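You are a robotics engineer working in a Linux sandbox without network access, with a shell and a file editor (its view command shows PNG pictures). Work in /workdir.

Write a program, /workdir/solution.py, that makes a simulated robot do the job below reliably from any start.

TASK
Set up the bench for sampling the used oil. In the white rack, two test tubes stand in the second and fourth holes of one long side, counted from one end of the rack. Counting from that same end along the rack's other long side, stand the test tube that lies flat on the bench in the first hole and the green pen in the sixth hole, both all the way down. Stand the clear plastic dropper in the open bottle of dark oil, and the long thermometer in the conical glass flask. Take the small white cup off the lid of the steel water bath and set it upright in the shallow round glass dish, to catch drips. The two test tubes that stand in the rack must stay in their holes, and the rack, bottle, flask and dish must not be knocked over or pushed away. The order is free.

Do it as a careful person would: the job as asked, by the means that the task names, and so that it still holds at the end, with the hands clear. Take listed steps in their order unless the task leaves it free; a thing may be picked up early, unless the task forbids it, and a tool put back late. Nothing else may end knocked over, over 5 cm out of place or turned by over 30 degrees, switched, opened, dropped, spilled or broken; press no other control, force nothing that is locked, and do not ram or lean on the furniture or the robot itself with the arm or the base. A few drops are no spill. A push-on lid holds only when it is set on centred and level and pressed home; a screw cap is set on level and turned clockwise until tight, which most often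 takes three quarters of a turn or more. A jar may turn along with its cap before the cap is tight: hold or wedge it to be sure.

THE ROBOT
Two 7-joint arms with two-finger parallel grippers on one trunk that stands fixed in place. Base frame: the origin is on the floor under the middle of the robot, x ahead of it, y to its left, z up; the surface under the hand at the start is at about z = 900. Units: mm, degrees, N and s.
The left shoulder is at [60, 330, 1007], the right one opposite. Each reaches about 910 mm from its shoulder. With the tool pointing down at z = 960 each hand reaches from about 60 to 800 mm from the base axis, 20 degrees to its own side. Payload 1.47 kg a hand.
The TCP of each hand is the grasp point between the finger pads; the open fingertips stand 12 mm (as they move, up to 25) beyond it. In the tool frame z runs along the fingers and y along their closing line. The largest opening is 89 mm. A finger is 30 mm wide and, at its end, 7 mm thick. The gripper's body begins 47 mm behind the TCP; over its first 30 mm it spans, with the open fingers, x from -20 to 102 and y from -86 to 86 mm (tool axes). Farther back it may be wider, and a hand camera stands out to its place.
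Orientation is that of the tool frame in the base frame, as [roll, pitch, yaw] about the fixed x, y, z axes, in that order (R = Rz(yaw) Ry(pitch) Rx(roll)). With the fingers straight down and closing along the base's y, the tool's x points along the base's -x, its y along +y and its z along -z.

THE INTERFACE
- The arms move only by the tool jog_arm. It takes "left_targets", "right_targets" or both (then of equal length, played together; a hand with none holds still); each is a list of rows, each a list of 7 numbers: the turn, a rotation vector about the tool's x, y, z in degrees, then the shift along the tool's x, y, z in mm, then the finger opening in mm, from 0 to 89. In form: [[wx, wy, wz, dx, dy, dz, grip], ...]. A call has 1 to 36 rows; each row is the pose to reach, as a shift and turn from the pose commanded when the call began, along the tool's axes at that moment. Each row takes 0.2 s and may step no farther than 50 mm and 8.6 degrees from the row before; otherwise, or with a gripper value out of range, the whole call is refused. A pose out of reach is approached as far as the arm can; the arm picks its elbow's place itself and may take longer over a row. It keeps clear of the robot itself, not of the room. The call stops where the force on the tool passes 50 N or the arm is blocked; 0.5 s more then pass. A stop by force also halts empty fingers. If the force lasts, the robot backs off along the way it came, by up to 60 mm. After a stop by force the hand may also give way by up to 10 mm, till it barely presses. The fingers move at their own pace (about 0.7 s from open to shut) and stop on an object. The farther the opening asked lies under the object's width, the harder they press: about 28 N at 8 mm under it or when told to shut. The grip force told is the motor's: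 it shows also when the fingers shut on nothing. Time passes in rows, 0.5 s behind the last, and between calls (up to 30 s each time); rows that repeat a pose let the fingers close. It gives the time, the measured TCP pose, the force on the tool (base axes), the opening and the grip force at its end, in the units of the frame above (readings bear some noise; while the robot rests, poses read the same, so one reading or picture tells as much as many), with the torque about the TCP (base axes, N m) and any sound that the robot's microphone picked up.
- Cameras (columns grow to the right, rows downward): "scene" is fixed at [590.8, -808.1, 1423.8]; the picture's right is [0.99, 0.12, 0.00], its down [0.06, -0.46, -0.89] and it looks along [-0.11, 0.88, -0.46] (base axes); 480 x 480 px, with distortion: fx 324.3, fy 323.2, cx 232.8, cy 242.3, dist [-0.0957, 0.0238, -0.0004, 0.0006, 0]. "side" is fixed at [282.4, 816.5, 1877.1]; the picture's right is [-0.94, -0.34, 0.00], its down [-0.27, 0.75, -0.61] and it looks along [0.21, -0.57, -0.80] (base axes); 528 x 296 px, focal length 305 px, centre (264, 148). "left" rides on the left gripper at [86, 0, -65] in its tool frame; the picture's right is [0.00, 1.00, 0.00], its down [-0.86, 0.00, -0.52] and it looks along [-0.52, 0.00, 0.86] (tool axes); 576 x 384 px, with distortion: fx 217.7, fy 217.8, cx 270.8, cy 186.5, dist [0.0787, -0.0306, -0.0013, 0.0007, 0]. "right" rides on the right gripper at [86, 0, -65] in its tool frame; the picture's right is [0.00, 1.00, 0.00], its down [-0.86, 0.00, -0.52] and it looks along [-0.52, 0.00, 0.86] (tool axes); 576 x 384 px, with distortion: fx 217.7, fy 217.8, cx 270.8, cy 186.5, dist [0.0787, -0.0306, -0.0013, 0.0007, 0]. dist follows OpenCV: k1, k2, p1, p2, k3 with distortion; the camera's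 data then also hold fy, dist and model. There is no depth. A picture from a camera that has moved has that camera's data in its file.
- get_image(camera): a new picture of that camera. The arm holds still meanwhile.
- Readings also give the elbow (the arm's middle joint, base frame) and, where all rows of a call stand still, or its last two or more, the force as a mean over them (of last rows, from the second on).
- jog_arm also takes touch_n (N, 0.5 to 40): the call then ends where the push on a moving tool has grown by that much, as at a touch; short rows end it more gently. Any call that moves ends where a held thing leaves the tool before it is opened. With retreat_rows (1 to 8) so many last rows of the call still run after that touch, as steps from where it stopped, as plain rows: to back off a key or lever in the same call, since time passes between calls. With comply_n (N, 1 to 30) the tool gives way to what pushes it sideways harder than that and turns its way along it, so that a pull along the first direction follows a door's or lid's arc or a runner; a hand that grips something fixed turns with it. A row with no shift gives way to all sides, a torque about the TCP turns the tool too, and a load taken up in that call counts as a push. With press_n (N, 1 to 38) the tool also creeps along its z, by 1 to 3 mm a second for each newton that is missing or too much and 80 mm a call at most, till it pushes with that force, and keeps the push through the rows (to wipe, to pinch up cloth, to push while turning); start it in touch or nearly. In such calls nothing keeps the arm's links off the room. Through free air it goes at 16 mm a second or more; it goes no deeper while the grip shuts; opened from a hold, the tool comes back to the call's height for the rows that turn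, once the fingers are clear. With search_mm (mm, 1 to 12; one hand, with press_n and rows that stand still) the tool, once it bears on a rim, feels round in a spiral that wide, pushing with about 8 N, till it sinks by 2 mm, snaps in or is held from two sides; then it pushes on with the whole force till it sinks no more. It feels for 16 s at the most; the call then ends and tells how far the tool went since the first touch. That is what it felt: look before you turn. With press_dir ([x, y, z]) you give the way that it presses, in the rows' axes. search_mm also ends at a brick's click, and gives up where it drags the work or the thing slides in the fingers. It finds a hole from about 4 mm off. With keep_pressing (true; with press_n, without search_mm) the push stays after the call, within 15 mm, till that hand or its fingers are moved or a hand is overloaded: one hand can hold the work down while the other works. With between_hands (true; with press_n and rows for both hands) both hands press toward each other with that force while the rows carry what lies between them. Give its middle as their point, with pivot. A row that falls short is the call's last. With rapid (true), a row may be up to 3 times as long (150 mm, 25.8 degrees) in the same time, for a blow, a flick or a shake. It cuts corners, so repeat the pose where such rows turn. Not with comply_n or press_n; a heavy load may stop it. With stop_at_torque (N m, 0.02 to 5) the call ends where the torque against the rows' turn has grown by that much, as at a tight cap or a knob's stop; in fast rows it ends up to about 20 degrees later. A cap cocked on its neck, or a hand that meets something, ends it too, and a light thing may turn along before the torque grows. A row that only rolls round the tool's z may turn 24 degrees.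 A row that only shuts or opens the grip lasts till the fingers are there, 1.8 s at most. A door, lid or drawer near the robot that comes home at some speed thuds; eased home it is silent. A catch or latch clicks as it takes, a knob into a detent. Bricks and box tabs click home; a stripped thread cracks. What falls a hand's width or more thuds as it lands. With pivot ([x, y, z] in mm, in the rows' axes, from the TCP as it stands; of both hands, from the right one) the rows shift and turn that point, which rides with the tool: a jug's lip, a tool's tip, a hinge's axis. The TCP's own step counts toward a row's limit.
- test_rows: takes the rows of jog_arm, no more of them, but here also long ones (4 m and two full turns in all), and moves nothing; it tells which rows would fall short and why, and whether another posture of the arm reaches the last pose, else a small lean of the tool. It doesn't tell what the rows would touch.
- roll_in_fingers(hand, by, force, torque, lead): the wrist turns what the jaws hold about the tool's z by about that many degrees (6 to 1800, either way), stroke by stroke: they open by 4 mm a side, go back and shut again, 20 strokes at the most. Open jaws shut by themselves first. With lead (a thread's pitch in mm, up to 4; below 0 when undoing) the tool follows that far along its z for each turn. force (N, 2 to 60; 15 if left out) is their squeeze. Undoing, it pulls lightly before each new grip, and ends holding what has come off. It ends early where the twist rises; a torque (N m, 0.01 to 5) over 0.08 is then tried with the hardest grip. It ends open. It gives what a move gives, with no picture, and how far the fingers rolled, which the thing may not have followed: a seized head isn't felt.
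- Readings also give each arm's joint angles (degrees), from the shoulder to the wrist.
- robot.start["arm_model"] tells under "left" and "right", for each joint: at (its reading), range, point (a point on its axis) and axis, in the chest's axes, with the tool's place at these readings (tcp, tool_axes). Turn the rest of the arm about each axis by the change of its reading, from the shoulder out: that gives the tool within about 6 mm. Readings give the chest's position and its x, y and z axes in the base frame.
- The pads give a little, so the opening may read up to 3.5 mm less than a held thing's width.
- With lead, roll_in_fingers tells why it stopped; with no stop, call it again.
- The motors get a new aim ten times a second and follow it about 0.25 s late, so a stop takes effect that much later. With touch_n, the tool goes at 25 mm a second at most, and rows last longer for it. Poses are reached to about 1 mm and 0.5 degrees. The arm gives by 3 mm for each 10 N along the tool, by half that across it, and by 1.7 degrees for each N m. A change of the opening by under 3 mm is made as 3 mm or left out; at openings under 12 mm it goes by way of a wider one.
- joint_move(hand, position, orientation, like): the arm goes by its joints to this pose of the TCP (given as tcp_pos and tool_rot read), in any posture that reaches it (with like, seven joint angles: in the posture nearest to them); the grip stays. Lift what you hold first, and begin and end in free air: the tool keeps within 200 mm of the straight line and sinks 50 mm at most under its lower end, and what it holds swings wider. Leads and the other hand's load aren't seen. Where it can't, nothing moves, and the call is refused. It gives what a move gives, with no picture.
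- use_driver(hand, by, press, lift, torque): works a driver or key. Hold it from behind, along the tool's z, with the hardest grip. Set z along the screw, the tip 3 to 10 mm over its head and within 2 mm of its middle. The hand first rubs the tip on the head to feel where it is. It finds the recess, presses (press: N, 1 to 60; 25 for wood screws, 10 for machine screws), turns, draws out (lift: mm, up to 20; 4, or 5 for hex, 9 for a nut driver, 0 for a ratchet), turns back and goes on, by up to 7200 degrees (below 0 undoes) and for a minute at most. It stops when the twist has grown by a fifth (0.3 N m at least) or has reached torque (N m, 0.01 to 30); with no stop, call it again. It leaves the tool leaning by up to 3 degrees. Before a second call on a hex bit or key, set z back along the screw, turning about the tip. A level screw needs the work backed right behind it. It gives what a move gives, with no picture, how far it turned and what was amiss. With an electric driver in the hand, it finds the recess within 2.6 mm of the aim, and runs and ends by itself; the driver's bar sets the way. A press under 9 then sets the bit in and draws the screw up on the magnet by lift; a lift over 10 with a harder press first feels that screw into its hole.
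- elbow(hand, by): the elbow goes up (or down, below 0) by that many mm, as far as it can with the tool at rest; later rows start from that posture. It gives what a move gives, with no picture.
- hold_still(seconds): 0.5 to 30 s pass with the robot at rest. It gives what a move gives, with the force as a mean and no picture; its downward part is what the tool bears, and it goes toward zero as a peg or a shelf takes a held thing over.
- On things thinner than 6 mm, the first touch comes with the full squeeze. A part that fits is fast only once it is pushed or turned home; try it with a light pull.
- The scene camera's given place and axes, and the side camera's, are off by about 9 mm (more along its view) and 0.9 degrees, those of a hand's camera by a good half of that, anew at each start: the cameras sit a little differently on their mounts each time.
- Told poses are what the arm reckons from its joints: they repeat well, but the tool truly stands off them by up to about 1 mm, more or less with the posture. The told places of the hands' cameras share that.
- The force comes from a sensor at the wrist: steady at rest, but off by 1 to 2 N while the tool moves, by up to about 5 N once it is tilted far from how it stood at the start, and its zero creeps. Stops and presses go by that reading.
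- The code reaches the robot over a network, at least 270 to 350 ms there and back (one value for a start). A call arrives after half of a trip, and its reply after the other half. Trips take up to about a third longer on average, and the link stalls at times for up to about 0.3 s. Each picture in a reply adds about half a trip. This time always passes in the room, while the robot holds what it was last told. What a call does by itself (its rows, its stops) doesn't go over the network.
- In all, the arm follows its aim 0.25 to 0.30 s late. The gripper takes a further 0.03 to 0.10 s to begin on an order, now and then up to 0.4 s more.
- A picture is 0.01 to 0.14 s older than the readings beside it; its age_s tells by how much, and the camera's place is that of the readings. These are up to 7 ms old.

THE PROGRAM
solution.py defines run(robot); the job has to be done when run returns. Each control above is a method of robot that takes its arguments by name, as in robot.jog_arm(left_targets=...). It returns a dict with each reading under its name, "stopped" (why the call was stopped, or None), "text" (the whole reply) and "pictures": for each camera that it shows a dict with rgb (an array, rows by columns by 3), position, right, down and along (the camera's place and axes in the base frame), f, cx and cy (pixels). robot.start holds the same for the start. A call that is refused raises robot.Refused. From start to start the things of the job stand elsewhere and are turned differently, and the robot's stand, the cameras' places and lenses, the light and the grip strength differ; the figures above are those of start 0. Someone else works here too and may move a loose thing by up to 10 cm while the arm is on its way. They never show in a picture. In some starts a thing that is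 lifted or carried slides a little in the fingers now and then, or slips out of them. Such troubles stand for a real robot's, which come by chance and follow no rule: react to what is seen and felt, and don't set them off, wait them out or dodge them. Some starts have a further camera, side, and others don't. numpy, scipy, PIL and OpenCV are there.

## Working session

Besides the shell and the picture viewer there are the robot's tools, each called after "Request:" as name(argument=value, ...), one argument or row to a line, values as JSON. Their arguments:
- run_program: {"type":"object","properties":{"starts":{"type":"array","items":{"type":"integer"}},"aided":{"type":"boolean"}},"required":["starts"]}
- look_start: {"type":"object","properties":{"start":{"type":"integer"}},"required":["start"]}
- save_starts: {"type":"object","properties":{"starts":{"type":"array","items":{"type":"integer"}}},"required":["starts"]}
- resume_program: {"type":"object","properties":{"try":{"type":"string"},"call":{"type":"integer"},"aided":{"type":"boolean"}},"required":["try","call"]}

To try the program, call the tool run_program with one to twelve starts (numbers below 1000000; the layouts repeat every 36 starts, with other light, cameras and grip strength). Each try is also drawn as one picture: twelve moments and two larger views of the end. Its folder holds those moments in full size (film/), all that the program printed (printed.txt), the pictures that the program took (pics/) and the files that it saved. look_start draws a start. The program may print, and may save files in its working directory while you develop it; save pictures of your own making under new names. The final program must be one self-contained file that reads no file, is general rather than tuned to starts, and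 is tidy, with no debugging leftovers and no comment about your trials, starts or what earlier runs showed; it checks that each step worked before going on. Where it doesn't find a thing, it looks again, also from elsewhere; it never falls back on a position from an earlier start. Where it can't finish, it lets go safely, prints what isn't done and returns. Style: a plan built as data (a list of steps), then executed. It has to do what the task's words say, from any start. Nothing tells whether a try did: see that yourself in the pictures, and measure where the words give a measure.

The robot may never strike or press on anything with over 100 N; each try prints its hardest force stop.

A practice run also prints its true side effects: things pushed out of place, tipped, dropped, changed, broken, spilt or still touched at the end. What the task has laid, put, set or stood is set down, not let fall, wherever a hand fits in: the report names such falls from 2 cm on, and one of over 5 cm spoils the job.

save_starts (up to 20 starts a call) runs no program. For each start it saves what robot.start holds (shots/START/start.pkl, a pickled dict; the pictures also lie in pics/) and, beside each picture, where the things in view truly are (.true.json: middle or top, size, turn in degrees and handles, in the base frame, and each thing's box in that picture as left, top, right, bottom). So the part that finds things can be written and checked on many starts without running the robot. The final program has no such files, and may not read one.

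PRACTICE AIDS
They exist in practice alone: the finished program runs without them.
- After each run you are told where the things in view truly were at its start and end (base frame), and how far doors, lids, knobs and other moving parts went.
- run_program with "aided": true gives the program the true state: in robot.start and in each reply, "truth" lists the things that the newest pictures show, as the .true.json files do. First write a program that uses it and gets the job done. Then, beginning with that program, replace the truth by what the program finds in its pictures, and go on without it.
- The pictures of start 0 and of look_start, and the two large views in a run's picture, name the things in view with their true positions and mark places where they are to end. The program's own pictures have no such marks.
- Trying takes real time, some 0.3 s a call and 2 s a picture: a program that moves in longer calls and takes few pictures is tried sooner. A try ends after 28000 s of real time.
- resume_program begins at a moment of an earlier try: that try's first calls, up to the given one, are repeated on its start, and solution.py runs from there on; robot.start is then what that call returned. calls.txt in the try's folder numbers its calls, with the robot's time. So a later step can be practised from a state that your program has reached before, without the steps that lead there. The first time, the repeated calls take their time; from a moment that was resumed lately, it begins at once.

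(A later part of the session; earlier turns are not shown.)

```bash
cd /workdir; cat parts/p6_ways.py parts/p7_arms.py
```

```text
# ---------------------------------------------------------------- ways for the hand: (cost, corners, details)

TIP = fingertip(20.0)
FINGER_HALF_WIDTH = 15.0
TIP_ROOM = 0.8
HOVER = 165.0
CARRY_Z = 1082.0  # the lowest part of a carried thing stays above this, over all that stands on the bench


def clear_ways(ways, solids, opening, least, ample=25.0, load=None):
    """The ways on which the hand keeps clear of the solids, with a tight pass added to their cost."""
    spheres = hand_spheres(opening) if load is None else np.concatenate([hand_spheres(opening), load])
    kept = []
    for cost, corners, *rest in ways:
        if gap(placed(np.array(corners), spheres), solids).min() > least:
            room = gap(placed(np.array(along(corners, 12.0)), spheres), solids).min()
            if room > least:
                kept.append((cost + 0.8 * max(ample - room, 0.0), corners, *rest))
    return kept


@dataclass(frozen=True)
class Grasp:
    """How a lying rod is taken: where, leaning how far toward its upper end and to its side, and the camera's side."""
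    grip: float
    pitch: float = 0.0
    camera_at_foot: bool = False
    roll: float = 0.0

    def opening(self, name):
        return 2 * RODS[name].radius + (12.0 if self.roll else 20.0)

    def tool(self, rod, opening):
        """The pose at which the fingers, at this opening, stand astride the rod just clear of the bench."""
        flat = unit(rod.axis * [1, 1, 0])
        c, s = np.cos(np.radians(self.pitch)), np.sin(np.radians(self.pitch))
        z, x = -c * UP - s * flat, c * flat - s * UP
        rotation = turn(flat, self.roll) @ tool_axes(-x if self.camera_at_foot else x, z)
        down = turn(flat, self.roll) @ -UP
        tips = rod.at(self.grip)
        lowest = tips[2] - abs(rotation[2, 0]) * FINGER_HALF_WIDTH - abs(rotation[2, 1]) * (opening / 2 + 6)
        return pose(rotation, tips + down * (BENCH_Z + TIP_ROOM - lowest) / down[2] - TIP * rotation[:, 2])

    def held(self, name, rod):
        """The rod in the tool frame, once gripped."""
        return rod.moved(np.linalg.inv(self.tool(rod, 2 * RODS[name].radius + 4)))


def lying(name, middle, direction):
    kind, axis = RODS[name], heading(float(direction))
    return Rod(np.r_[middle[:2], BENCH_Z + kind.height] - axis * kind.length / 2, axis)


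def standing_grasps(name):
    """Grasps from which a rod can be stood up, with their costs, the cheapest first."""
    kind = RODS[name]
    grasps = [(2.0 * k + abs(pitch) / 4 + (pitch < 0) * 3, Grasp(grip, pitch, pitch > 35))
              for k, grip in enumerate(kind.grips) for pitch in kind.pitches]
    if name == 'thermometer':
        grasps += [(6.0 + k, Grasp(grip, 0, True)) for k, grip in enumerate(kind.grips[2:])]
    return sorted(grasps, key=lambda g: g[0])


def shifting_grasps(name):
    """Grasps that serve to lay a rod down elsewhere."""
    kind = RODS[name]
    parts = (0.85, 0.72, 0.5, 0.35) if name == 'dropper' else (0.5, 0.3, 0.7, 0.16, 0.84)
    pitches = (0, 15, -15) if name == 'thermometer' else (0, 20, -20, 42, -42)
    rolls = {'test tube': (0, 10, -10), 'pen': (0, 6, -6), 'dropper': (0, 7, -7), 'thermometer': (0, 6, -6)}[name]
    grasps = [(3.0 * k ** 0.5 + abs(pitch) / 4 + abs(roll), Grasp(part * kind.length, pitch, side, roll))
              for k, part in enumerate(parts) for pitch in pitches for roll in rolls for side in (False, True)]
    return sorted(grasps, key=lambda g: g[0])


def release_opening(name):
    return 2 * RODS[name].radius + (30.0 if name == 'thermometer' else 13.0)


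def grasp_ways(bench, hand, name, rod, grasp):
    """Ways down to a lying rod."""
    opening = grasp.opening(name)
    tool = grasp.tool(rod, opening)
    solids = bench.solids((name, 'bench'))
    if (gap(placed(tool[None], BODY_SPHERES), bench.furniture['bench']) < 8
            or gap(placed(tool[None], hand_spheres(opening)), solids) < 3):
        return []
    inward = unit((SHOULDER[hand] - tool[:3, 3]) * [1, 1, 0])
    low = shifted(tool, 30 * UP)
    ways = [(cost, [shifted(tool, rise * UP + pull * inward), low, tool], grasp)
            for cost, rise, pull in ((0, HOVER, 0), (2, HOVER, 45), (3, HOVER - 45, 0), (5, HOVER - 45, 60), (8, HOVER, 110))]
    load = rod_spheres(name, grasp.held(name, rod))
    ways = [way for way in ways if gap(placed(np.array(along(way[1][:2])), load), solids).min() > 0]
    return clear_ways(ways, solids, opening, 3.0, 15.0)


def free_spots(bench, name):
    """Places to lay a rod down, well on the bench and clear of all else, with their costs, the cheapest first."""
    kind, solids = RODS[name], bench.solids((name, 'bench'))
    now, yaw = bench.places.get(name), bearing(bench.frame[:3, 0])
    spots = [lying(name, apply(bench.frame, [x, y, 0]), yaw + direction)
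             for x, y, direction in product(range(360, 661, 50), range(-420, 421, 60), range(0, 360, 30))]
    lines = np.array([spot.at(np.linspace(0, kind.length, 9)) for spot in spots])
    room = gap(np.concatenate([lines, np.full(lines.shape[:2] + (1,), kind.radius)], 2), solids)
    inland = apply(np.linalg.inv(bench.frame), lines)[..., 0].min(1) - BENCH_EDGE
    cost = 0.1 * np.maximum(70 - room, 0) + 0.15 * np.maximum(90 - inland, 0)
    if now is not None:
        cost += np.linalg.norm(lines[:, 4] - now.at(kind.length / 2), axis=1) / 70
    return [(cost[i], spots[i]) for i in np.argsort(cost) if room[i] > 22 and inland[i] > 35]


def upright(held, azimuth, lean=0.0):
    """The tool's rotation that stands a held rod up, the fingers toward the azimuth, and the rod's direction."""
    ahead = heading(float(azimuth))
    axis = UP * np.cos(np.radians(lean)) - ahead * np.sin(np.radians(lean))
    ahead = unit(ahead - axis * (ahead @ axis))
    fingers = unit(UP - held.axis * held.axis[2])
    return tool_axes(axis, ahead) @ tool_axes(held.axis, fingers).T, axis


def insertion(bench, name, into, held, azimuth, lean):
    """The tool's poses above the mouth, as far down as rod and rim allow, and drawn back; and the fall left."""
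    mouth, floor = bench.mouth(name, into)
    rotation, axis = upright(held, azimuth, lean)
    above, down = (pose(rotation, mouth + axis * (z - mouth[2]) / axis[2] - rotation @ held.foot)
                   for z in (CARRY_Z, floor))
    corners = apply(down, [[x, 0, TIP] for x in (-FINGER_HALF_WIDTH, FINGER_HALF_WIDTH)])
    fall = max(mouth[2] + 3.0 - corners[:, 2].min(), 0.0)
    down = shifted(down, fall * axis)
    away = unit(heading(float(azimuth)) * [1, 1, 0] + UP * min(rotation[2, 2], 0.0))
    return above, down, shifted(down, -RODS[name].back * away), fall


def insertion_ways(bench, hand, name, into, held):
    mouth = bench.mouth(name, into)[0]
    straight = bearing(mouth - SHOULDER[hand])
    ways = []
    for lean in (0.0, 10.0) if into == 'flask' else (0.0,):
        for off in range(-108, 109, 12):
            above, down, back, fall = insertion(bench, name, into, held, straight + off, lean)
            if fall < 12:
                corners = [above, down, back, shifted(back, 60 * UP)]
                ways.append((abs(off) / 25 + lean / 2 + fall / 2, corners, (straight + off, lean)))
    load, solids = rod_spheres(name, held), bench.solids((name,))
    ways = [way for way in ways if gap(placed(way[1][1][None], BODY_SPHERES), solids) > 4
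            and gap(placed(way[1][0][None], load), solids) > 10]
    return clear_ways(ways, bench.solids((name, into)), release_opening(name), 4.0, 20.0)


CUP_IN_HAND = np.array([0.0, 0.0, TIP - 10.0])  # the middle of the cup's rim, in the tool frame
CUP_OPENING = 44.0


def cup_grasp(rim, azimuth, tilt):
    """The tool's pose with the pads at the cup's rim, the fingers leaning by tilt toward the azimuth."""
    c, s = np.cos(np.radians(tilt)), np.sin(np.radians(tilt))
    rotation = tool_axes(c * heading(azimuth) + s * UP, s * heading(azimuth) - c * UP)
    return pose(rotation, rim - rotation @ CUP_IN_HAND)


def cup_ways(bench, rim, tilt, floor):
    """Ways down to the cup's place and back, for one tilt of the fingers; floor names what it stands on."""
    ways = []
    for azimuth in range(0, 360, 15):
        grasp = cup_grasp(rim, azimuth, tilt)
        lifted = shifted(grasp, 45 * UP)
        away = shifted(lifted, max(CARRY_Z - rim[2] - 20, 20) * UP - 30 * grasp[:3, 2])
        ways.append((abs(tilt) / 8, [away, lifted, grasp], (azimuth, tilt)))
    ground = bench.solids([n for n in (*bench.places, *bench.furniture, 'standing tubes') if n not in floor])
    ground = [s for s in ground if not isinstance(s, Column)]
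    ways = [w for w in ways if gap(placed(w[1][2][None], hand_spheres(CUP_OPENING)), ground) > 0]
    return clear_ways(ways, bench.solids(('cup', *floor)), CUP_OPENING, 3.0, 15.0)


def view_pose(mount, target, distance, azimuth, lean, aside=0.0):
    """The tool's pose for a look at the target toward the azimuth, leaning that far from straight down.

    The target shows a little above the picture's middle, and so many degrees to the side of it."""
    sight = heading(float(azimuth)) * np.sin(np.radians(lean)) - UP * np.cos(np.radians(lean))
    right = heading(azimuth - 90.0)
    axes = np.stack([right, np.cross(sight, right), sight], 1) @ turn([1, 0, 0], -6.0) @ turn([0, 1, 0], aside)
    return pose(axes, target - distance * sight) @ np.linalg.inv(mount.matrix())


def view_ways(bench, mount, hand, target, distance, opening=89.0, load=None, unlike=(), without=(), least_lean=0):
    """Poses for a look at the target, as steep and as near as may be, and not from where the eyes in unlike were."""
    solids = bench.solids()
    screens = bench.solids(without)
    straight = bearing(target - SHOULDER[hand])
    ways = []
    for farther, lean, off, aside in product((0, 50, 120), (0, 15, 30, 45, 58), range(-150, 181, 30),
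                                             (0,) if load is None else (-22, 22)):
        tool = view_pose(mount, target, distance + farther, straight + off, lean, aside)
        eye = apply(tool, mount.matrix()[:3, 3])
        cost = farther / 9 + ((lean - least_lean) / 12) ** 2 + abs(off) / 45 + max(least_lean - lean, 0)
        cost += sum(max(0.0, 28 - 0.2 * np.linalg.norm(eye - other)) for other in unlike)
        ways.append((cost, [tool], eye))
    spheres = hand_spheres(opening) if load is None else np.concatenate([hand_spheres(opening), load])
    room = gap(placed(np.array([way[1][0] for way in ways]), spheres), solids)
    lines = np.linspace(target, [way[2] for way in ways], 14)[2:].swapaxes(0, 1)
    hidden = gap(np.concatenate([lines, np.full(lines.shape[:2] + (1,), 8.0)], 2), screens) < 0
    return [(cost + 0.4 * max(45 - r, 0), *rest) for (cost, *rest), r, h in zip(ways, room, hidden) if r > 22 and not h]


def survey_points(bench):
    """Points all over the free bench, at the level of what lies there and at that of the rims."""
    points = apply(bench.frame, list(product(range(335, 990, 45), range(-540, 640, 45), (905, 1041))))
    room = gap(np.c_[points, np.zeros(len(points))][:, None], bench.screens(()))
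    reach = np.min([np.linalg.norm(points - shoulder, axis=1) for shoulder in SHOULDER.values()], 0)
    behind = (apply(np.linalg.inv(bench.frame), points)[:, :2] > [900, 300]).all(1)
    return points[(room > 25) & (reach < 950) & ~behind]


def coverage(view, points, screens):
    return view.worth(points, 3.0) * view.sees(points) * ~view.screened(points, screens)


def survey_ways(bench, view, points):
    """Poses from which a hand's camera, like that of this view, could look over the bench, with what each covers."""
    yaw, solids, screens = bearing(bench.frame[:3, 0]), bench.solids(), bench.screens(())
    tools = np.array([view_pose(view.mount, apply(bench.frame, [x, y, BENCH_Z]), distance, yaw + azimuth, lean)
                      for x, y in product(range(380, 981, 150), range(-380, 521, 150))
                      for distance, lean in ((330, 0), (390, 0), (360, 25), (440, 25), (500, 45))
                      for azimuth in range(0, 360, 45)])
    wrists = tools[:, :3, 3] - 250 * tools[:, :3, 2]
    usable = (np.linalg.norm(wrists - SHOULDER[view.hand], axis=1) < 700) & (gap(placed(tools, hand_spheres(89.0)), solids) > 35)
    imagined = copy(view)
    ways = []
    for imagined.tool in tools[usable]:
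        ways.append((imagined.tool, coverage(imagined, points, screens)))
    return ways
# ---------------------------------------------------------------- the robot

class Setback(Exception):
    """Something did not go as planned; the step may be tried again."""


class Dropped(Setback):
    """What the hand held has left it."""


class Arms:
    """The robot's calls, in terms of poses and postures."""

    def __init__(self, robot):
        self.robot, self.readings = robot, robot.start
        self.opening = {hand: 89.0 for hand in HANDS}
        self.load = {hand: None for hand in HANDS}
        self.rng = np.random.default_rng(0)
        pictures = robot.start['pictures']
        self.mounts = {hand: Mount(np.linalg.inv(self.tool(hand)) @ picture_pose(pictures[hand])) for hand in HANDS}
        self.start_views = [self.view(camera, picture) for camera, picture in pictures.items()]

    def tool(self, hand):
        rotation = Rotation.from_euler('xyz', self.readings[hand + '_tool_rot'], degrees=True)
        return pose(rotation.as_matrix(), self.readings[hand + '_tcp_pos'])

    def joints(self, hand):
        return np.array(self.readings[hand + '_joint angles'], float)

    def width(self, hand):
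        return self.readings[hand + '_gripper_width']

    def force(self, hand):
        return np.array(self.readings[hand + '_wrist_force'], float)

    def spheres(self, hand, joints=None):
        """The whole arm, as it stands or in another posture."""
        links, tools = arm_spheres(hand, (self.joints(hand) if joints is None else joints)[None])
        parts = [hand_spheres(self.opening[hand])] + ([] if self.load[hand] is None else [self.load[hand]])
        return np.concatenate([links[0], placed(tools, np.concatenate(parts))[0]])

    def view(self, camera, picture):
        if camera not in HANDS:
            return View(picture)
        return View(picture, camera, self.tool(camera), self.mounts[camera], self.width(camera), self.load[camera])

    def look(self, camera):
        return self.view(camera, self.robot.get_image(camera=camera)['pictures'][camera])

    def call(self, control, **arguments):
        """Gives why the call was stopped, or None."""
        self.readings = getattr(self.robot, control)(**arguments)
        return self.readings['stopped']

    def jog(self, hand, tools, openings=None, **options):
        """Plays the poses as rows; gives why it was stopped, or None."""
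        openings = [self.opening[hand]] * len(tools) if openings is None else openings
        for first in range(0, len(tools), 36):
            inverse = np.linalg.inv(self.tool(hand))
            rows = [[*Rotation.from_matrix(step[:3, :3]).as_rotvec(degrees=True), *step[:3, 3], opening]
                    for step, opening in zip(inverse @ np.array(tools[first:first + 36]), openings[first:])]
            stopped = self.call('jog_arm', **{hand + '_targets': np.array(rows, float).tolist()}, **options)
            self.opening[hand] = rows[-1][6]
            if stopped:
                return stopped
        return None

    def glide(self, hand, corners, mm=25.0, opening=None):
        """Straight ways through free air."""
        if opening is not None:
            self.opening[hand] = opening
        self.expect_no_stop(hand, self.jog(hand, along([self.tool(hand), *corners], mm)[1:]))
        if pose_gap(self.tool(hand), corners[-1])[0] > 6:
            raise Setback('the arm fell short')

    def feel(self, hand, goal, force=3.0):
        """Goes slowly toward the goal until something is touched; tells whether it was."""
        stopped = self.jog(hand, between(self.tool(hand), goal, 3.0), touch_n=force)
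        if stopped and 'force' not in stopped:
            self.expect_no_stop(hand, stopped)
        return bool(stopped)

    def grip(self, hand, opening):
        self.jog(hand, [self.tool(hand)], [opening])
        return self.width(hand)

    def expect_no_stop(self, hand, stopped):
        if stopped:
            raise (Setback if 'force' in stopped or self.load[hand] is None else Dropped)(stopped)

    def travel(self, hand, space, goal):
        """Goes to a posture by the joints, round all that is known to be in the way; tells whether it got there."""
        for _ in range(4):
            if sweep(goal - self.joints(hand)) < 8:
                return True
            route = space.route(self.joints(hand), goal, self.rng)
            if route is None:
                break
            if all(self.hop(hand, q) for a, b in zip([self.joints(hand)] + route, route) for q in hops(hand, a, b)):
                return True
        return False

    def hop(self, hand, goal):
        """One move by the joints; tells whether the arm came to about that posture."""
        tool = link_frames(hand, goal)[7]
        with warnings.catch_warnings():
            warnings.simplefilter('ignore')
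            angles = Rotation.from_matrix(tool[:3, :3]).as_euler('xyz', degrees=True)
        try:
            stopped = self.call('joint_move', hand=hand, position=tool[:3, 3].tolist(), orientation=angles.tolist(),
                                like=goal.tolist())
        except self.robot.Refused:
            way = link_frames(hand, np.linspace(self.joints(hand), goal, 9))[1:, 7]
            stopped = self.jog(hand, along([self.tool(hand), *way], 40.0, 8.0)[1:])
        self.expect_no_stop(hand, stopped)
        elbows = link_frames(hand, np.array([self.joints(hand), goal]))[:, 3, :3, 3]
        return np.linalg.norm(elbows[0] - elbows[1]) < 30 and np.abs(self.joints(hand) - goal)[3:].max() < 20


def hops(hand, a, b):
    """Postures from a (left out) to b, so near each other that the tool goes about straight between them."""
    path = link_frames(hand, np.linspace(a, b, 9))[:, 7, :3, 3]
    bulge = np.linalg.norm(path - np.linspace(path[0], path[-1], 9), axis=1).max()
    sag = min(path[0, 2], path[-1, 2]) - path[:, 2].min()
    if bulge < 90 and sag < 25 and np.abs(b - a).max() < 130:
        return [b]
    return hops(hand, a, (a + b) / 2) + hops(hand, (a + b) / 2, b)
```

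```bash
cd /workdir; cat parts/p81_bench.py parts/p82_rings.py parts/p9_work.py
```

```text
# ---------------------------------------------------------------- finding the bench

# Dark lines of the furniture (bench frame): from, to, and the way to the brighter ground beside them.
FOOT_LINES = (((480, 297, 906), (880, 297, 906), (0, -16, 0)), ((620, -410, 904), (860, -410, 904), (0, 16, 0)))
LANDMARKS = (*FOOT_LINES, ((340, -756, 896), (560, -756, 896), (0, 10, 0)),
             ((335, 885, 930), (540, 830, 930), (0, -90, 0)), ((587, -565, 1066), (587, -500, 1066), (16, 0, 0)),
             *(((355, y, 300), (355, y, 800), (-25, side, 0)) for y in (520, -705) for side in (-45, 45)))
BATH_EDGES = (((460, 300, 912), (900, 300, 912)), ((455, 297, 1180), (900, 297, 1180)), ((458, 300, 912), (458, 300, 1180)),
              ((898, 299, 912), (898, 299, 1180)), ((455, 297, 1180), (455, 720, 1180)), ((455, 722, 1180), (655, 722, 1180)))


def furniture_line(frames, start, end):
    points = placed(frames, np.linspace([*start, 0], [*end, 0], 16))[..., :3]
    return points, unit(points[:, -1:] - points[:, :1])


def line_contrast(view, frames, start, end, beside):
    """How much darker than its side a line of the furniture shows, for each of the bench's frames (n, 4, 4)."""
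    points, tangents = furniture_line(frames, start, end)
    across = unit(np.cross(tangents, view.eye - points))
    across *= np.sign(across @ frames[0, :3, :3] @ beside)[..., None] * np.linalg.norm(beside)
    dark, bright = view.project(points), view.project(points + across)
    contrast = np.clip(view.read('light', bright) - view.read('light', dark), -0.25, 0.4)
    hidden = start[2] < 800 and apply(np.linalg.inv(frames[0]), view.eye)[0] > BENCH_EDGE - 20
    return (contrast * view.read('clear', dark) * view.read('clear', bright)).mean(1) * (not hidden)


def edge_evidence(view, points, tangents):
    """How clearly a picture has edges at these points and along these directions, from -1 to 1."""
    pixels = view.project(points)
    run = unit(view.project(points + tangents) - pixels)
    slope = view.read('slope', pixels)
    across, lengthwise = slope[..., 0] * run[..., 1] - slope[..., 1] * run[..., 0], (slope * run).sum(-1)
    return (np.abs(across) - np.abs(lengthwise)) / (np.linalg.norm(slope, axis=-1) + 0.015) * view.read('clear', pixels)


def front_edge(views):
    """The turn and the distance of the longest straight step from dark to bright at the bench's level."""
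    patch = Patch((300, 0, BENCH_Z), (1300, 1700), 5.0)
    di = dj = 0.0
    for view in views:
        light, cover = patch.lay(view, 'light')
        a, b = slopes(blur(light, 1.5))
        worth = cv2.erode(cover, np.ones((7, 7))) / (np.hypot(a, b) + 0.06) * (1.0 if view.hand else 0.3)
        di, dj = di + a * worth, dj + b * worth
    flat, best = patch.points[..., :2].reshape(-1, 2), (-np.inf, 0, 0)
    for yaw in np.arange(-70.0, 70.1, 0.25):
        inward, lengthwise = heading(yaw)[:2], heading(yaw + 90)[:2]
        votes = (di * inward[0] + dj * inward[1] - np.abs(di * lengthwise[0] + dj * lengthwise[1])).ravel()
        sums = np.histogram(flat @ inward, 140, (0, 700), weights=votes)[0]
        where, height = summit(ndimage.gaussian_filter1d(sums, 1.0))
        best = max(best, (height, yaw, 5 * where + 2.5))
    return best[1:]


def find_bench(views, earlier=None):
    """The bench's frame: its front edge gives the turn and the distance, the landmarks the place along it.

    With an earlier finding, it is only refined."""
    yaw, distance = front_edge(views)
    rotation = turn(UP, yaw)
    if earlier is None:
        shifts = np.arange(-700.0, 700.0, 4.0)
    else:
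        shifts = (apply(earlier, [600, 0, 0]) @ rotation)[1] + np.arange(-30.0, 30.0, 2.0)
    frames = np.array([pose(rotation, rotation @ [distance - BENCH_EDGE, y, 0]) for y in shifts])
    votes = sum(line_contrast(view, frames, *line) for view in views if view.hand for line in LANDMARKS)
    if earlier is None:
        edges = sum(edge_evidence(view, *furniture_line(frames, *edge)).mean(1) for view in views for edge in BATH_EDGES)
        votes += 0.4 * ndimage.gaussian_filter1d(edges, 4.0)
    find_bench.dbg = votes
    return frames[ndimage.gaussian_filter1d(votes, 1.5).argmax()]
# ---------------------------------------------------------------- finding round things by their rims

@dataclass(frozen=True)
class Ring:
    z: float
    radius: float
    beside: float       # how far to each side of the line the ground is sampled
    contrast: float     # by how much the line is typically darker than that
    sure: float         # the score from which it counts as seen


RINGS = {
    'bottle': Ring(1015.0, 18.0, 5.0, 0.35, 0.3),
    'flask': Ring(1041.0, 16.7, 2.6, 0.07, 0.25),
    'dish': Ring(912.0, 42.5, 3.0, 0.07, 0.3),
    'cup': Ring(1207.0, 13.5, 3.0, -0.12, 0.3),
    'standing tube': Ring(1053.0, 8.3, 2.4, 0.07, 0.25),
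}


def ridge(middle, one, other, contrast):
    """From -1 to 1: how clearly the middle is lower than both of its sides (higher, if contrast is below 0)."""
    return np.tanh(((one + other) / 2 - middle) / contrast - 0.25 * np.abs((one - other) / contrast))


def ring_map(patch, view, ring, screens=()):
    """How much each place of the patch looks like the middle of the ring, and how much the view counts there."""
    light, cover = patch.lay(view, 'light', screens)
    light = blur(light, max(0.6, 0.2 * ring.beside / patch.step))
    worth = cover * view.worth(patch.points, 0.9 * ring.beside + 0.8)
    ahead = patch.ahead
    outward = circle(24)[0]
    lines = [ridge(light, ahead(light, ring.beside * out), ahead(light, -ring.beside * out), ring.contrast)
             for out in outward[:12]]
    score = weight = 0.0
    for k, out in enumerate(outward):
        line = np.maximum(lines[k % 12], -0.4) - 0.7 * np.maximum(lines[(k + 6) % 12], 0)
        score, weight = score + ahead(line * worth, ring.radius * out), weight + ahead(worth, ring.radius * out)
    return score / 24, weight / 24


def search_ring(views, ring, centre, size, step, yaw=0.0, screens=(), allowed=None):
    """The likeliest middle of the ring within a patch about the centre, and its score."""
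    border = ring.radius + ring.beside + 2 * step
    patch = Patch(np.r_[centre[:2], ring.z], np.add(size, 2 * border), step, yaw)
    maps = [ring_map(patch, view, ring, screens) for view in views]
    weight = sum(m[1] for m in maps)
    score = sum(m[0] for m in maps) / (weight + 0.3)
    if allowed is not None:
        score = np.where(allowed(patch.points), score, -1)
    search_ring.dbg = patch, score
    return patch.highest(score, border)


def find_standing_tubes(views, frame):
    """The rack with its holes counted from the end by the standing tubes, and by how much that reading leads."""
    rims = [search_ring(views, RINGS['standing tube'], hole, 22, 1.0) for hole in apply(frame, HOLES)]
    readings = []
    for end, side in product((1, -1), (1, -1)):
        pair = [rims[6 * (side > 0) + (k - 1 if end > 0 else 6 - k)] for k in (2, 4)]
        rack = Rack(frame @ pose(np.diag([end, end, 1]), 0), side * end)
        readings.append((pair[0][1] + pair[1][1], rack))
    readings.sort(key=lambda reading: -reading[0])
    return readings[0][1], readings[0][0] - readings[1][0]
# ---------------------------------------------------------------- the work

LID_SPOT = (565, 630, LID_Z)


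class Worker:
    def __init__(self, robot):
        self.arms = Arms(robot)
        self.bench = None
        self.rest = {}
        self.rack_visit = 0

    # ------------------------------------------------------------ getting about

    def space(self, hand, without=(), opening=None, other_at_rest=False):
        other = OTHER[hand]
        spheres = self.arms.spheres(other, self.rest[other] if other_at_rest else None)
        return Space(hand, self.bench.solids(without), spheres, opening or self.arms.opening[hand], self.arms.load[hand])

    def rate(self, hand, ways, without=(), now=None):
        """The best of the ways for this arm with the other one at rest: (cost, posture, way), or None."""
        now = self.arms.joints(hand) if now is None else now
        return self.space(hand, without, 40.0, True).best_posture(now, ways) if ways else None

    def go(self, hand, ways, without=(), near=None):
        """Takes the hand to the start of the best way that it can get to, and gives that way."""
        shunned = []
        for _ in range(3):
            space = self.space(hand, without)
            best = space.best_posture(self.arms.joints(hand) if near is None else near, ways, shunned)
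            if best is None:
                break
            if self.arms.travel(hand, space, best[1]):
                return best[2]
            shunned.append(best[1])
        raise Setback('no free way for the arm')

    def choose_rests(self):
        """For each arm a folded posture as far from the work as the room allows."""
        for hand in HANDS:
            q = np.array([[swing, lift, 0, 95, 0, 80 - lift, 0] for swing in range(-120, 1, 10) for lift in (-30, -45)], float)
            room = Space(hand, self.bench.solids(), np.array([[0, 0, -1e3, 1]]), 89.0).gap(q)
            over_bench = apply(np.linalg.inv(self.bench.frame), link_frames(hand, q)[:, 7, :3, 3])[:, 0]
            cost = np.maximum(over_bench - 100, 0) / 10 + np.abs(q[:, 0] + 60) / 10 + np.maximum(60 - room, 0)
            self.rest[hand] = q[cost.argmin()]

    def park(self, hand):
        goal = np.r_[self.rest[hand][:6], np.clip(self.arms.joints(hand)[6], -90, 90)]
        resting = np.linalg.norm(self.arms.tool(hand)[:3, 3] - link_frames(hand, goal)[7, :3, 3]) < 20
        if not resting and not self.arms.travel(hand, self.space(hand), goal):
            raise Setback('no free way for the arm')

    # ------------------------------------------------------------ looking

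    def view_ways(self, hand, target, distance, **options):
        return view_ways(self.bench, self.arms.mounts[hand], hand, target, distance, self.arms.opening[hand],
                         self.arms.load[hand], **options)

    def look_at(self, hand, target, distance, near=None, **options):
        self.park(OTHER[hand])
        self.go(hand, self.view_ways(hand, target, distance, **options), near=near)
        return self.arms.look(hand)

    def best_eye(self, target, distance, **options):
        """The hand that gets the better look at the target."""
        rated = {hand: self.rate(hand, self.view_ways(hand, target, distance, **options)) for hand in HANDS}
        costs = {hand: best[0] for hand, best in rated.items() if best}
        if not costs:
            raise Setback('no place to look from')
        return min(costs, key=costs.get)

    def survey(self, views, wanted):
        """Further looks, till every part of the bench is covered that many times in these views and the new ones."""
        points, screens = survey_points(self.bench), self.bench.screens(())
        need = np.maximum(wanted - sum(coverage(view, points, screens) for view in views), np.zeros(len(points)))
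        options = {view.hand: survey_ways(self.bench, view, points) for view in self.arms.start_views if view.hand}
        chosen = []
        for _ in range(12):
            gains = {hand: [np.minimum(need, covered) @ need for _, covered in options[hand]] for hand in HANDS}
            most = max(max(gains[hand], default=0) for hand in HANDS)
            if most < 4:
                break
            rated = [(best, hand) for hand in HANDS for best in [self.rate(
                hand, [(70 * (1 - gain / most), [tool], covered) for gain, (tool, covered) in zip(gains[hand], options[hand])
                       if gain > 3], now=EASY_POSTURE)] if best]
            if not rated:
                break
            (_, posture, way), hand = min(rated, key=lambda r: r[0][0])
            chosen.append((hand, posture, way))
            need = np.maximum(need - way[2], 0)
        new = []
        for hand in HANDS:
            mine = [c for c in chosen if c[0] == hand]
            while mine:
                _, _, way = mine.pop(int(np.argmin([sweep(c[1] - self.arms.joints(hand)) for c in mine])))
                with suppress(Setback):
                    self.park(OTHER[hand])
                    self.go(hand, [way])
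                    new.append(self.arms.look(hand))
        self.dbg = points, need
        return new

    def sight_rack(self, view, frame):
        """Notes where the holes show in the view, to refine that hand's mount; tells whether enough of them did."""
        near, score = search_rack([view], frame[:3, 3], 24, bearing(frame[:3, 0]) + np.arange(-3.0, 3.1, 1.5))
        pixels, good = sight_holes(view, near)
        if score > 0.2 and good.sum() > 5:
            view.mount.sightings.append((self.rack_visit, frame, view, pixels, good))
        return score > 0.2 and good.sum() > 5

    def find_rack(self, views):
        """Finds the rack, and with it how the hands' cameras truly sit."""
        frame, score = search_rack(views, apply(self.bench.frame, [650, 0, 0]), 900, np.arange(0.0, 180.0, 3.0))
        print('rack', round(score, 2))
        if score < 0.25:
            raise Setback('the rack is not to be seen')
        self.bench.places['rack'] = Rack(frame, 1)
        self.rack_visit += 1
        middle = frame[:3, 3]
        sighted = [view for view in views if view.hand and view.worth(middle, 2.8) > 0.8 and self.sight_rack(view, frame)]
        for hand in sorted(HANDS, key=lambda hand: hand != views[-1].hand):
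            eyes = [view.eye for view in sighted if view.hand == hand]
            for _ in range(1 + (len(eyes) < 2)):
                with suppress(Setback):
                    views.append(self.look_at(hand, middle, 240.0, unlike=eyes, without=('rack', 'standing tubes', 'unseen'), least_lean=15))
                    eyes.append(views[-1].eye)
                    self.sight_rack(views[-1], frame)
        frames, miss = refit_mounts(list(self.arms.mounts.values()))
        rack, lead = find_standing_tubes([view for view in views if view.hand], frames.get(self.rack_visit, frame))
        print('miss', round(miss, 2), 'lead', round(lead, 2), [len(m.sightings) for m in self.arms.mounts.values()])
        self.bench.places['rack'] = rack

    def get_bearings(self):
        views = list(self.arms.start_views)
        for view in views:
            if view.hand:
                fit_mount_to_fingers(view)
                view.layers.pop('clear', None)
        self.bench = Bench(find_bench(views))
        self.choose_rests()
        views = [view for view in views if view.hand]
        views += self.survey(views, 1.5)
        self.find_rack(views)
        self.bench.reframe(find_bench(views, self.bench.frame))
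        return views

    # ------------------------------------------------------------ rods

    def choose_grasp(self, name, into):
        """The hand and grasp that best serve both to take the rod and to stand it in its place."""
        rod, best = self.bench.places[name], (np.inf, None, None)
        for cost, grasp in standing_grasps(name):
            for hand in HANDS:
                if cost + 12 > best[0]:
                    break
                taking = self.rate(hand, grasp_ways(self.bench, hand, name, rod, grasp), (name,), EASY_POSTURE)
                if taking and cost + taking[0] + 6 < best[0]:
                    ways = insertion_ways(self.bench, hand, name, into, grasp.held(name, rod))
                    standing = self.rate(hand, ways, (name,), EASY_POSTURE)
                    if standing and cost + taking[0] + standing[0] < best[0]:
                        best = cost + taking[0] + standing[0], hand, grasp
        return best

    def take_rod(self, hand, name, grasp):
        """Takes the lying rod and lifts it; False if it no longer lies where it did."""
        arms, opening = self.arms, grasp.opening(name)
        self.park(OTHER[hand])
        arms.grip(hand, opening)
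        planned = self.bench.places[name]
        hover = self.go(hand, grasp_ways(self.bench, hand, name, planned, grasp))[1][0]
        rod = self.locate(name, hand)
        tool = grasp.tool(rod, opening)
        distance, angle = pose_gap(tool, grasp.tool(planned, opening))
        corners = [hover, shifted(tool, 30 * UP), shifted(tool, 7 * UP)]
        if distance > 12 or angle > 8 or not clear_ways([(0, corners)], self.bench.solids((name, 'bench')), opening, 1.5):
            return False
        arms.glide(hand, corners[1:])
        arms.feel(hand, shifted(tool, -5 * UP))
        landed = arms.tool(hand)
        if landed[2, 3] - tool[2, 3] > 2.5:
            arms.glide(hand, corners[1::-1])
            raise Setback('the fingers came down on something')
        seat = shifted(landed, TIP_ROOM * UP)
        snug = 2 * RODS[name].radius + 4
        seats = [seat]
        if grasp.roll:
            arms.jog(hand, [seat] * 2, [snug] * 2)
            seats = [shifted(seat, grasp.tool(rod, snug)[:3, 3] - tool[:3, 3])]
        arms.jog(hand, seats * 3, [arms.opening[hand]] + [max(2 * RODS[name].radius - 9, 0.0)] * 2)
        if not RODS[name].radius * 2 - 4.5 < arms.width(hand) < RODS[name].radius * 2 + 4:
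            arms.grip(hand, opening)
            arms.glide(hand, corners[1::-1])
            raise Setback('the fingers missed the ' + name)
        self.held = grasp.held(name, rod)
        arms.load[hand] = rod_spheres(name, self.held)
        del self.bench.places[name]
        arms.glide(hand, corners[1::-1])
        return True

    def choose_shift(self, name, into):
        """How to lay a rod down where it can be taken for standing: hand, grasp, and its new place."""
        rod, bench = self.bench.places[name], self.bench
        takings, standings = [], []
        for hand in HANDS:
            found = []
            for cost, grasp in shifting_grasps(name):
                if len(found) < 3 or cost + 4 < min(f[0] for f in found):
                    taking = self.rate(hand, grasp_ways(bench, hand, name, rod, grasp), (name,), EASY_POSTURE)
                    found += [(cost + taking[0], hand, grasp)] if taking else []
            takings += sorted(found, key=lambda f: f[0])[:2]
            for cost, grasp in standing_grasps(name):
                if sum(s[1] == hand and s[0] < cost + 10 for s in standings) > 1:
                    break
                ways = insertion_ways(bench, hand, name, into, grasp.held(name, lying(name, rod.foot, 0)))
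                standing = self.rate(hand, ways, (name,), EASY_POSTURE)
                standings += [(cost + standing[0], hand, grasp)] if standing else []
        standings = [s for hand in HANDS for s in sorted((s for s in standings if s[1] == hand), key=lambda s: s[0])[:2]]

        def cheapest(options, spot):
            best = (np.inf, None, None)
            for cost, hand, grasp in sorted(options, key=lambda option: option[0]):
                if cost + 8 < best[0]:
                    step = self.rate(hand, grasp_ways(bench, hand, name, spot, grasp)[:2], (name,), EASY_POSTURE)
                    if step and cost + step[0] < best[0]:
                        best = cost + step[0], hand, grasp
            return best

        plans = []
        for cost, spot in free_spots(bench, name)[:400] if takings and standings else ():
            second = cheapest(standings, spot)
            first = cheapest(takings, spot) if second[1] else second
            if first[1]:
                plans.append((cost + first[0] + second[0], first[1], first[2], spot))
                if len(plans) == 14:
                    break
        return min(plans, key=lambda plan: plan[0], default=(np.inf, None, None, None))

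    def lay_rod(self, hand, name, grasp, spot):
        arms = self.arms
        _, corners, _ = self.go(hand, grasp_ways(self.bench, hand, name, spot, grasp))
        arms.glide(hand, [corners[1], shifted(corners[2], 7 * UP)])
        arms.feel(hand, shifted(corners[2], -5 * UP), 2.5)
        arms.load[hand] = None
        self.bench.places[name] = spot
        arms.jog(hand, [shifted(arms.tool(hand), (1.0 + abs(grasp.roll) / 8) * UP)] * 3, [grasp.opening(name)] * 3)
        arms.glide(hand, corners[1::-1])

    def insert(self, hand, name, into):
        arms = self.arms
        best = self.rate(hand, insertion_ways(self.bench, hand, name, into, self.held))
        if not best:
            raise Setback('no way into the ' + into)
        self.relocate(into, hand, self.bench.mouth(name, into)[0], best[1])
        above, down, back, away = self.go(hand, insertion_ways(self.bench, hand, name, into, self.held))[1]
        mouth, floor = self.bench.mouth(name, into)
        axis = unit(above[:3, 3] - down[:3, 3])
        near = shifted(above, (mouth[2] + 10 - CARRY_Z) / axis[2] * axis)
        arms.glide(hand, [near])
        self.hover_check(hand, name, into)
        arms.jog(hand, [near])
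        arms.feel(hand, shifted(down, -5 * axis))
        print(name, 'left to go', (arms.tool(hand)[:3, 3] - down[:3, 3]).round(1), arms.force(hand))
        arms.load[hand] = None
        arms.jog(hand, [shifted(arms.tool(hand), 0.5 * axis)] * 3, [release_opening(name)] * 3)
        self.bench.stood[name] = into
        arms.glide(hand, [back, away], 15.0)

    def stand(self, name, into):
        for _ in range(5):
            cost, hand, grasp = self.choose_grasp(name, into)
            print(name, round(cost), hand, grasp) if hand else None
            if cost > 45:
                shift_cost, shifter, first, spot = self.choose_shift(name, into)
                print('shift', shift_cost, shifter, first, spot)
                if shift_cost < cost + 10:
                    if self.take_rod(shifter, name, first):
                        self.lay_rod(shifter, name, first, spot)
                    continue
            if hand is None:
                raise Setback('no way to take the ' + name)
            if self.take_rod(hand, name, grasp):
                return self.insert(hand, name, into)
        raise Setback('could not get hold of the ' + name)

    # ------------------------------------------------------------ the cup

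    def choose_cup_grasp(self):
        best = (np.inf, None, None)
        for tilt, hand in product((0, 15, 30, -15, 45, -30, 58), HANDS):
            taking = self.rate(hand, cup_ways(self.bench, self.bench.places['cup'], tilt, ('bath',)), ('cup',), EASY_POSTURE)
            setting = taking and self.rate(hand, self.dish_ways(tilt), ('cup',), EASY_POSTURE)
            if setting and taking[0] + setting[0] < best[0]:
                best = taking[0] + setting[0], hand, tilt
        return best

    def dish_ways(self, tilt):
        rim = np.r_[self.bench.places['dish'][:2], VESSELS['dish'].floor_z + CUP_HEIGHT]
        return cup_ways(self.bench, rim, tilt, ('bench', 'dish'))

    def set_cup(self, name, into):
        arms = self.arms
        spot = apply(self.bench.frame, LID_SPOT)
        eye = self.best_eye(spot, 260.0, without=('bath',))
        self.find_near('cup', [self.look_at(eye, spot, 260.0, without=('bath',))])
        _, hand, tilt = self.choose_cup_grasp()
        print('cup', hand, tilt)
        if hand is None:
            raise Setback('no way to take the cup')
        self.park(OTHER[hand])
        arms.grip(hand, CUP_OPENING)
        _, corners, (azimuth, _) = self.go(hand, cup_ways(self.bench, self.bench.places['cup'], tilt, ('bath',)))
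        rim = self.locate('cup', hand)
        grasp = cup_grasp(rim, azimuth, tilt)
        corners = [corners[0], shifted(grasp, 45 * UP), grasp]
        arms.glide(hand, [corners[1], shifted(grasp, 25 * UP)])
        arms.feel(hand, grasp)
        print('cup width', arms.grip(hand, 2 * CUP_RADIUS - 6))
        arms.load[hand] = np.array([[*CUP_IN_HAND, 24.0]])
        del self.bench.places['cup']
        arms.glide(hand, corners[1::-1])
        best = self.rate(hand, self.dish_ways(tilt))
        self.relocate('dish', hand, self.bench.places['dish'], best[1])
        _, corners, _ = self.go(hand, self.dish_ways(tilt))
        arms.glide(hand, [corners[1], shifted(corners[2], 14 * UP)])
        arms.feel(hand, shifted(corners[2], -5 * UP), 2.5)
        print('cup left to go', (arms.tool(hand)[:3, 3] - corners[2][:3, 3]).round(1), arms.force(hand))
        arms.load[hand] = None
        arms.jog(hand, [shifted(arms.tool(hand), 0.5 * UP)] * 3, [CUP_OPENING] * 3)
        self.bench.stood['cup'] = 'dish'
        arms.glide(hand, corners[1::-1])
```

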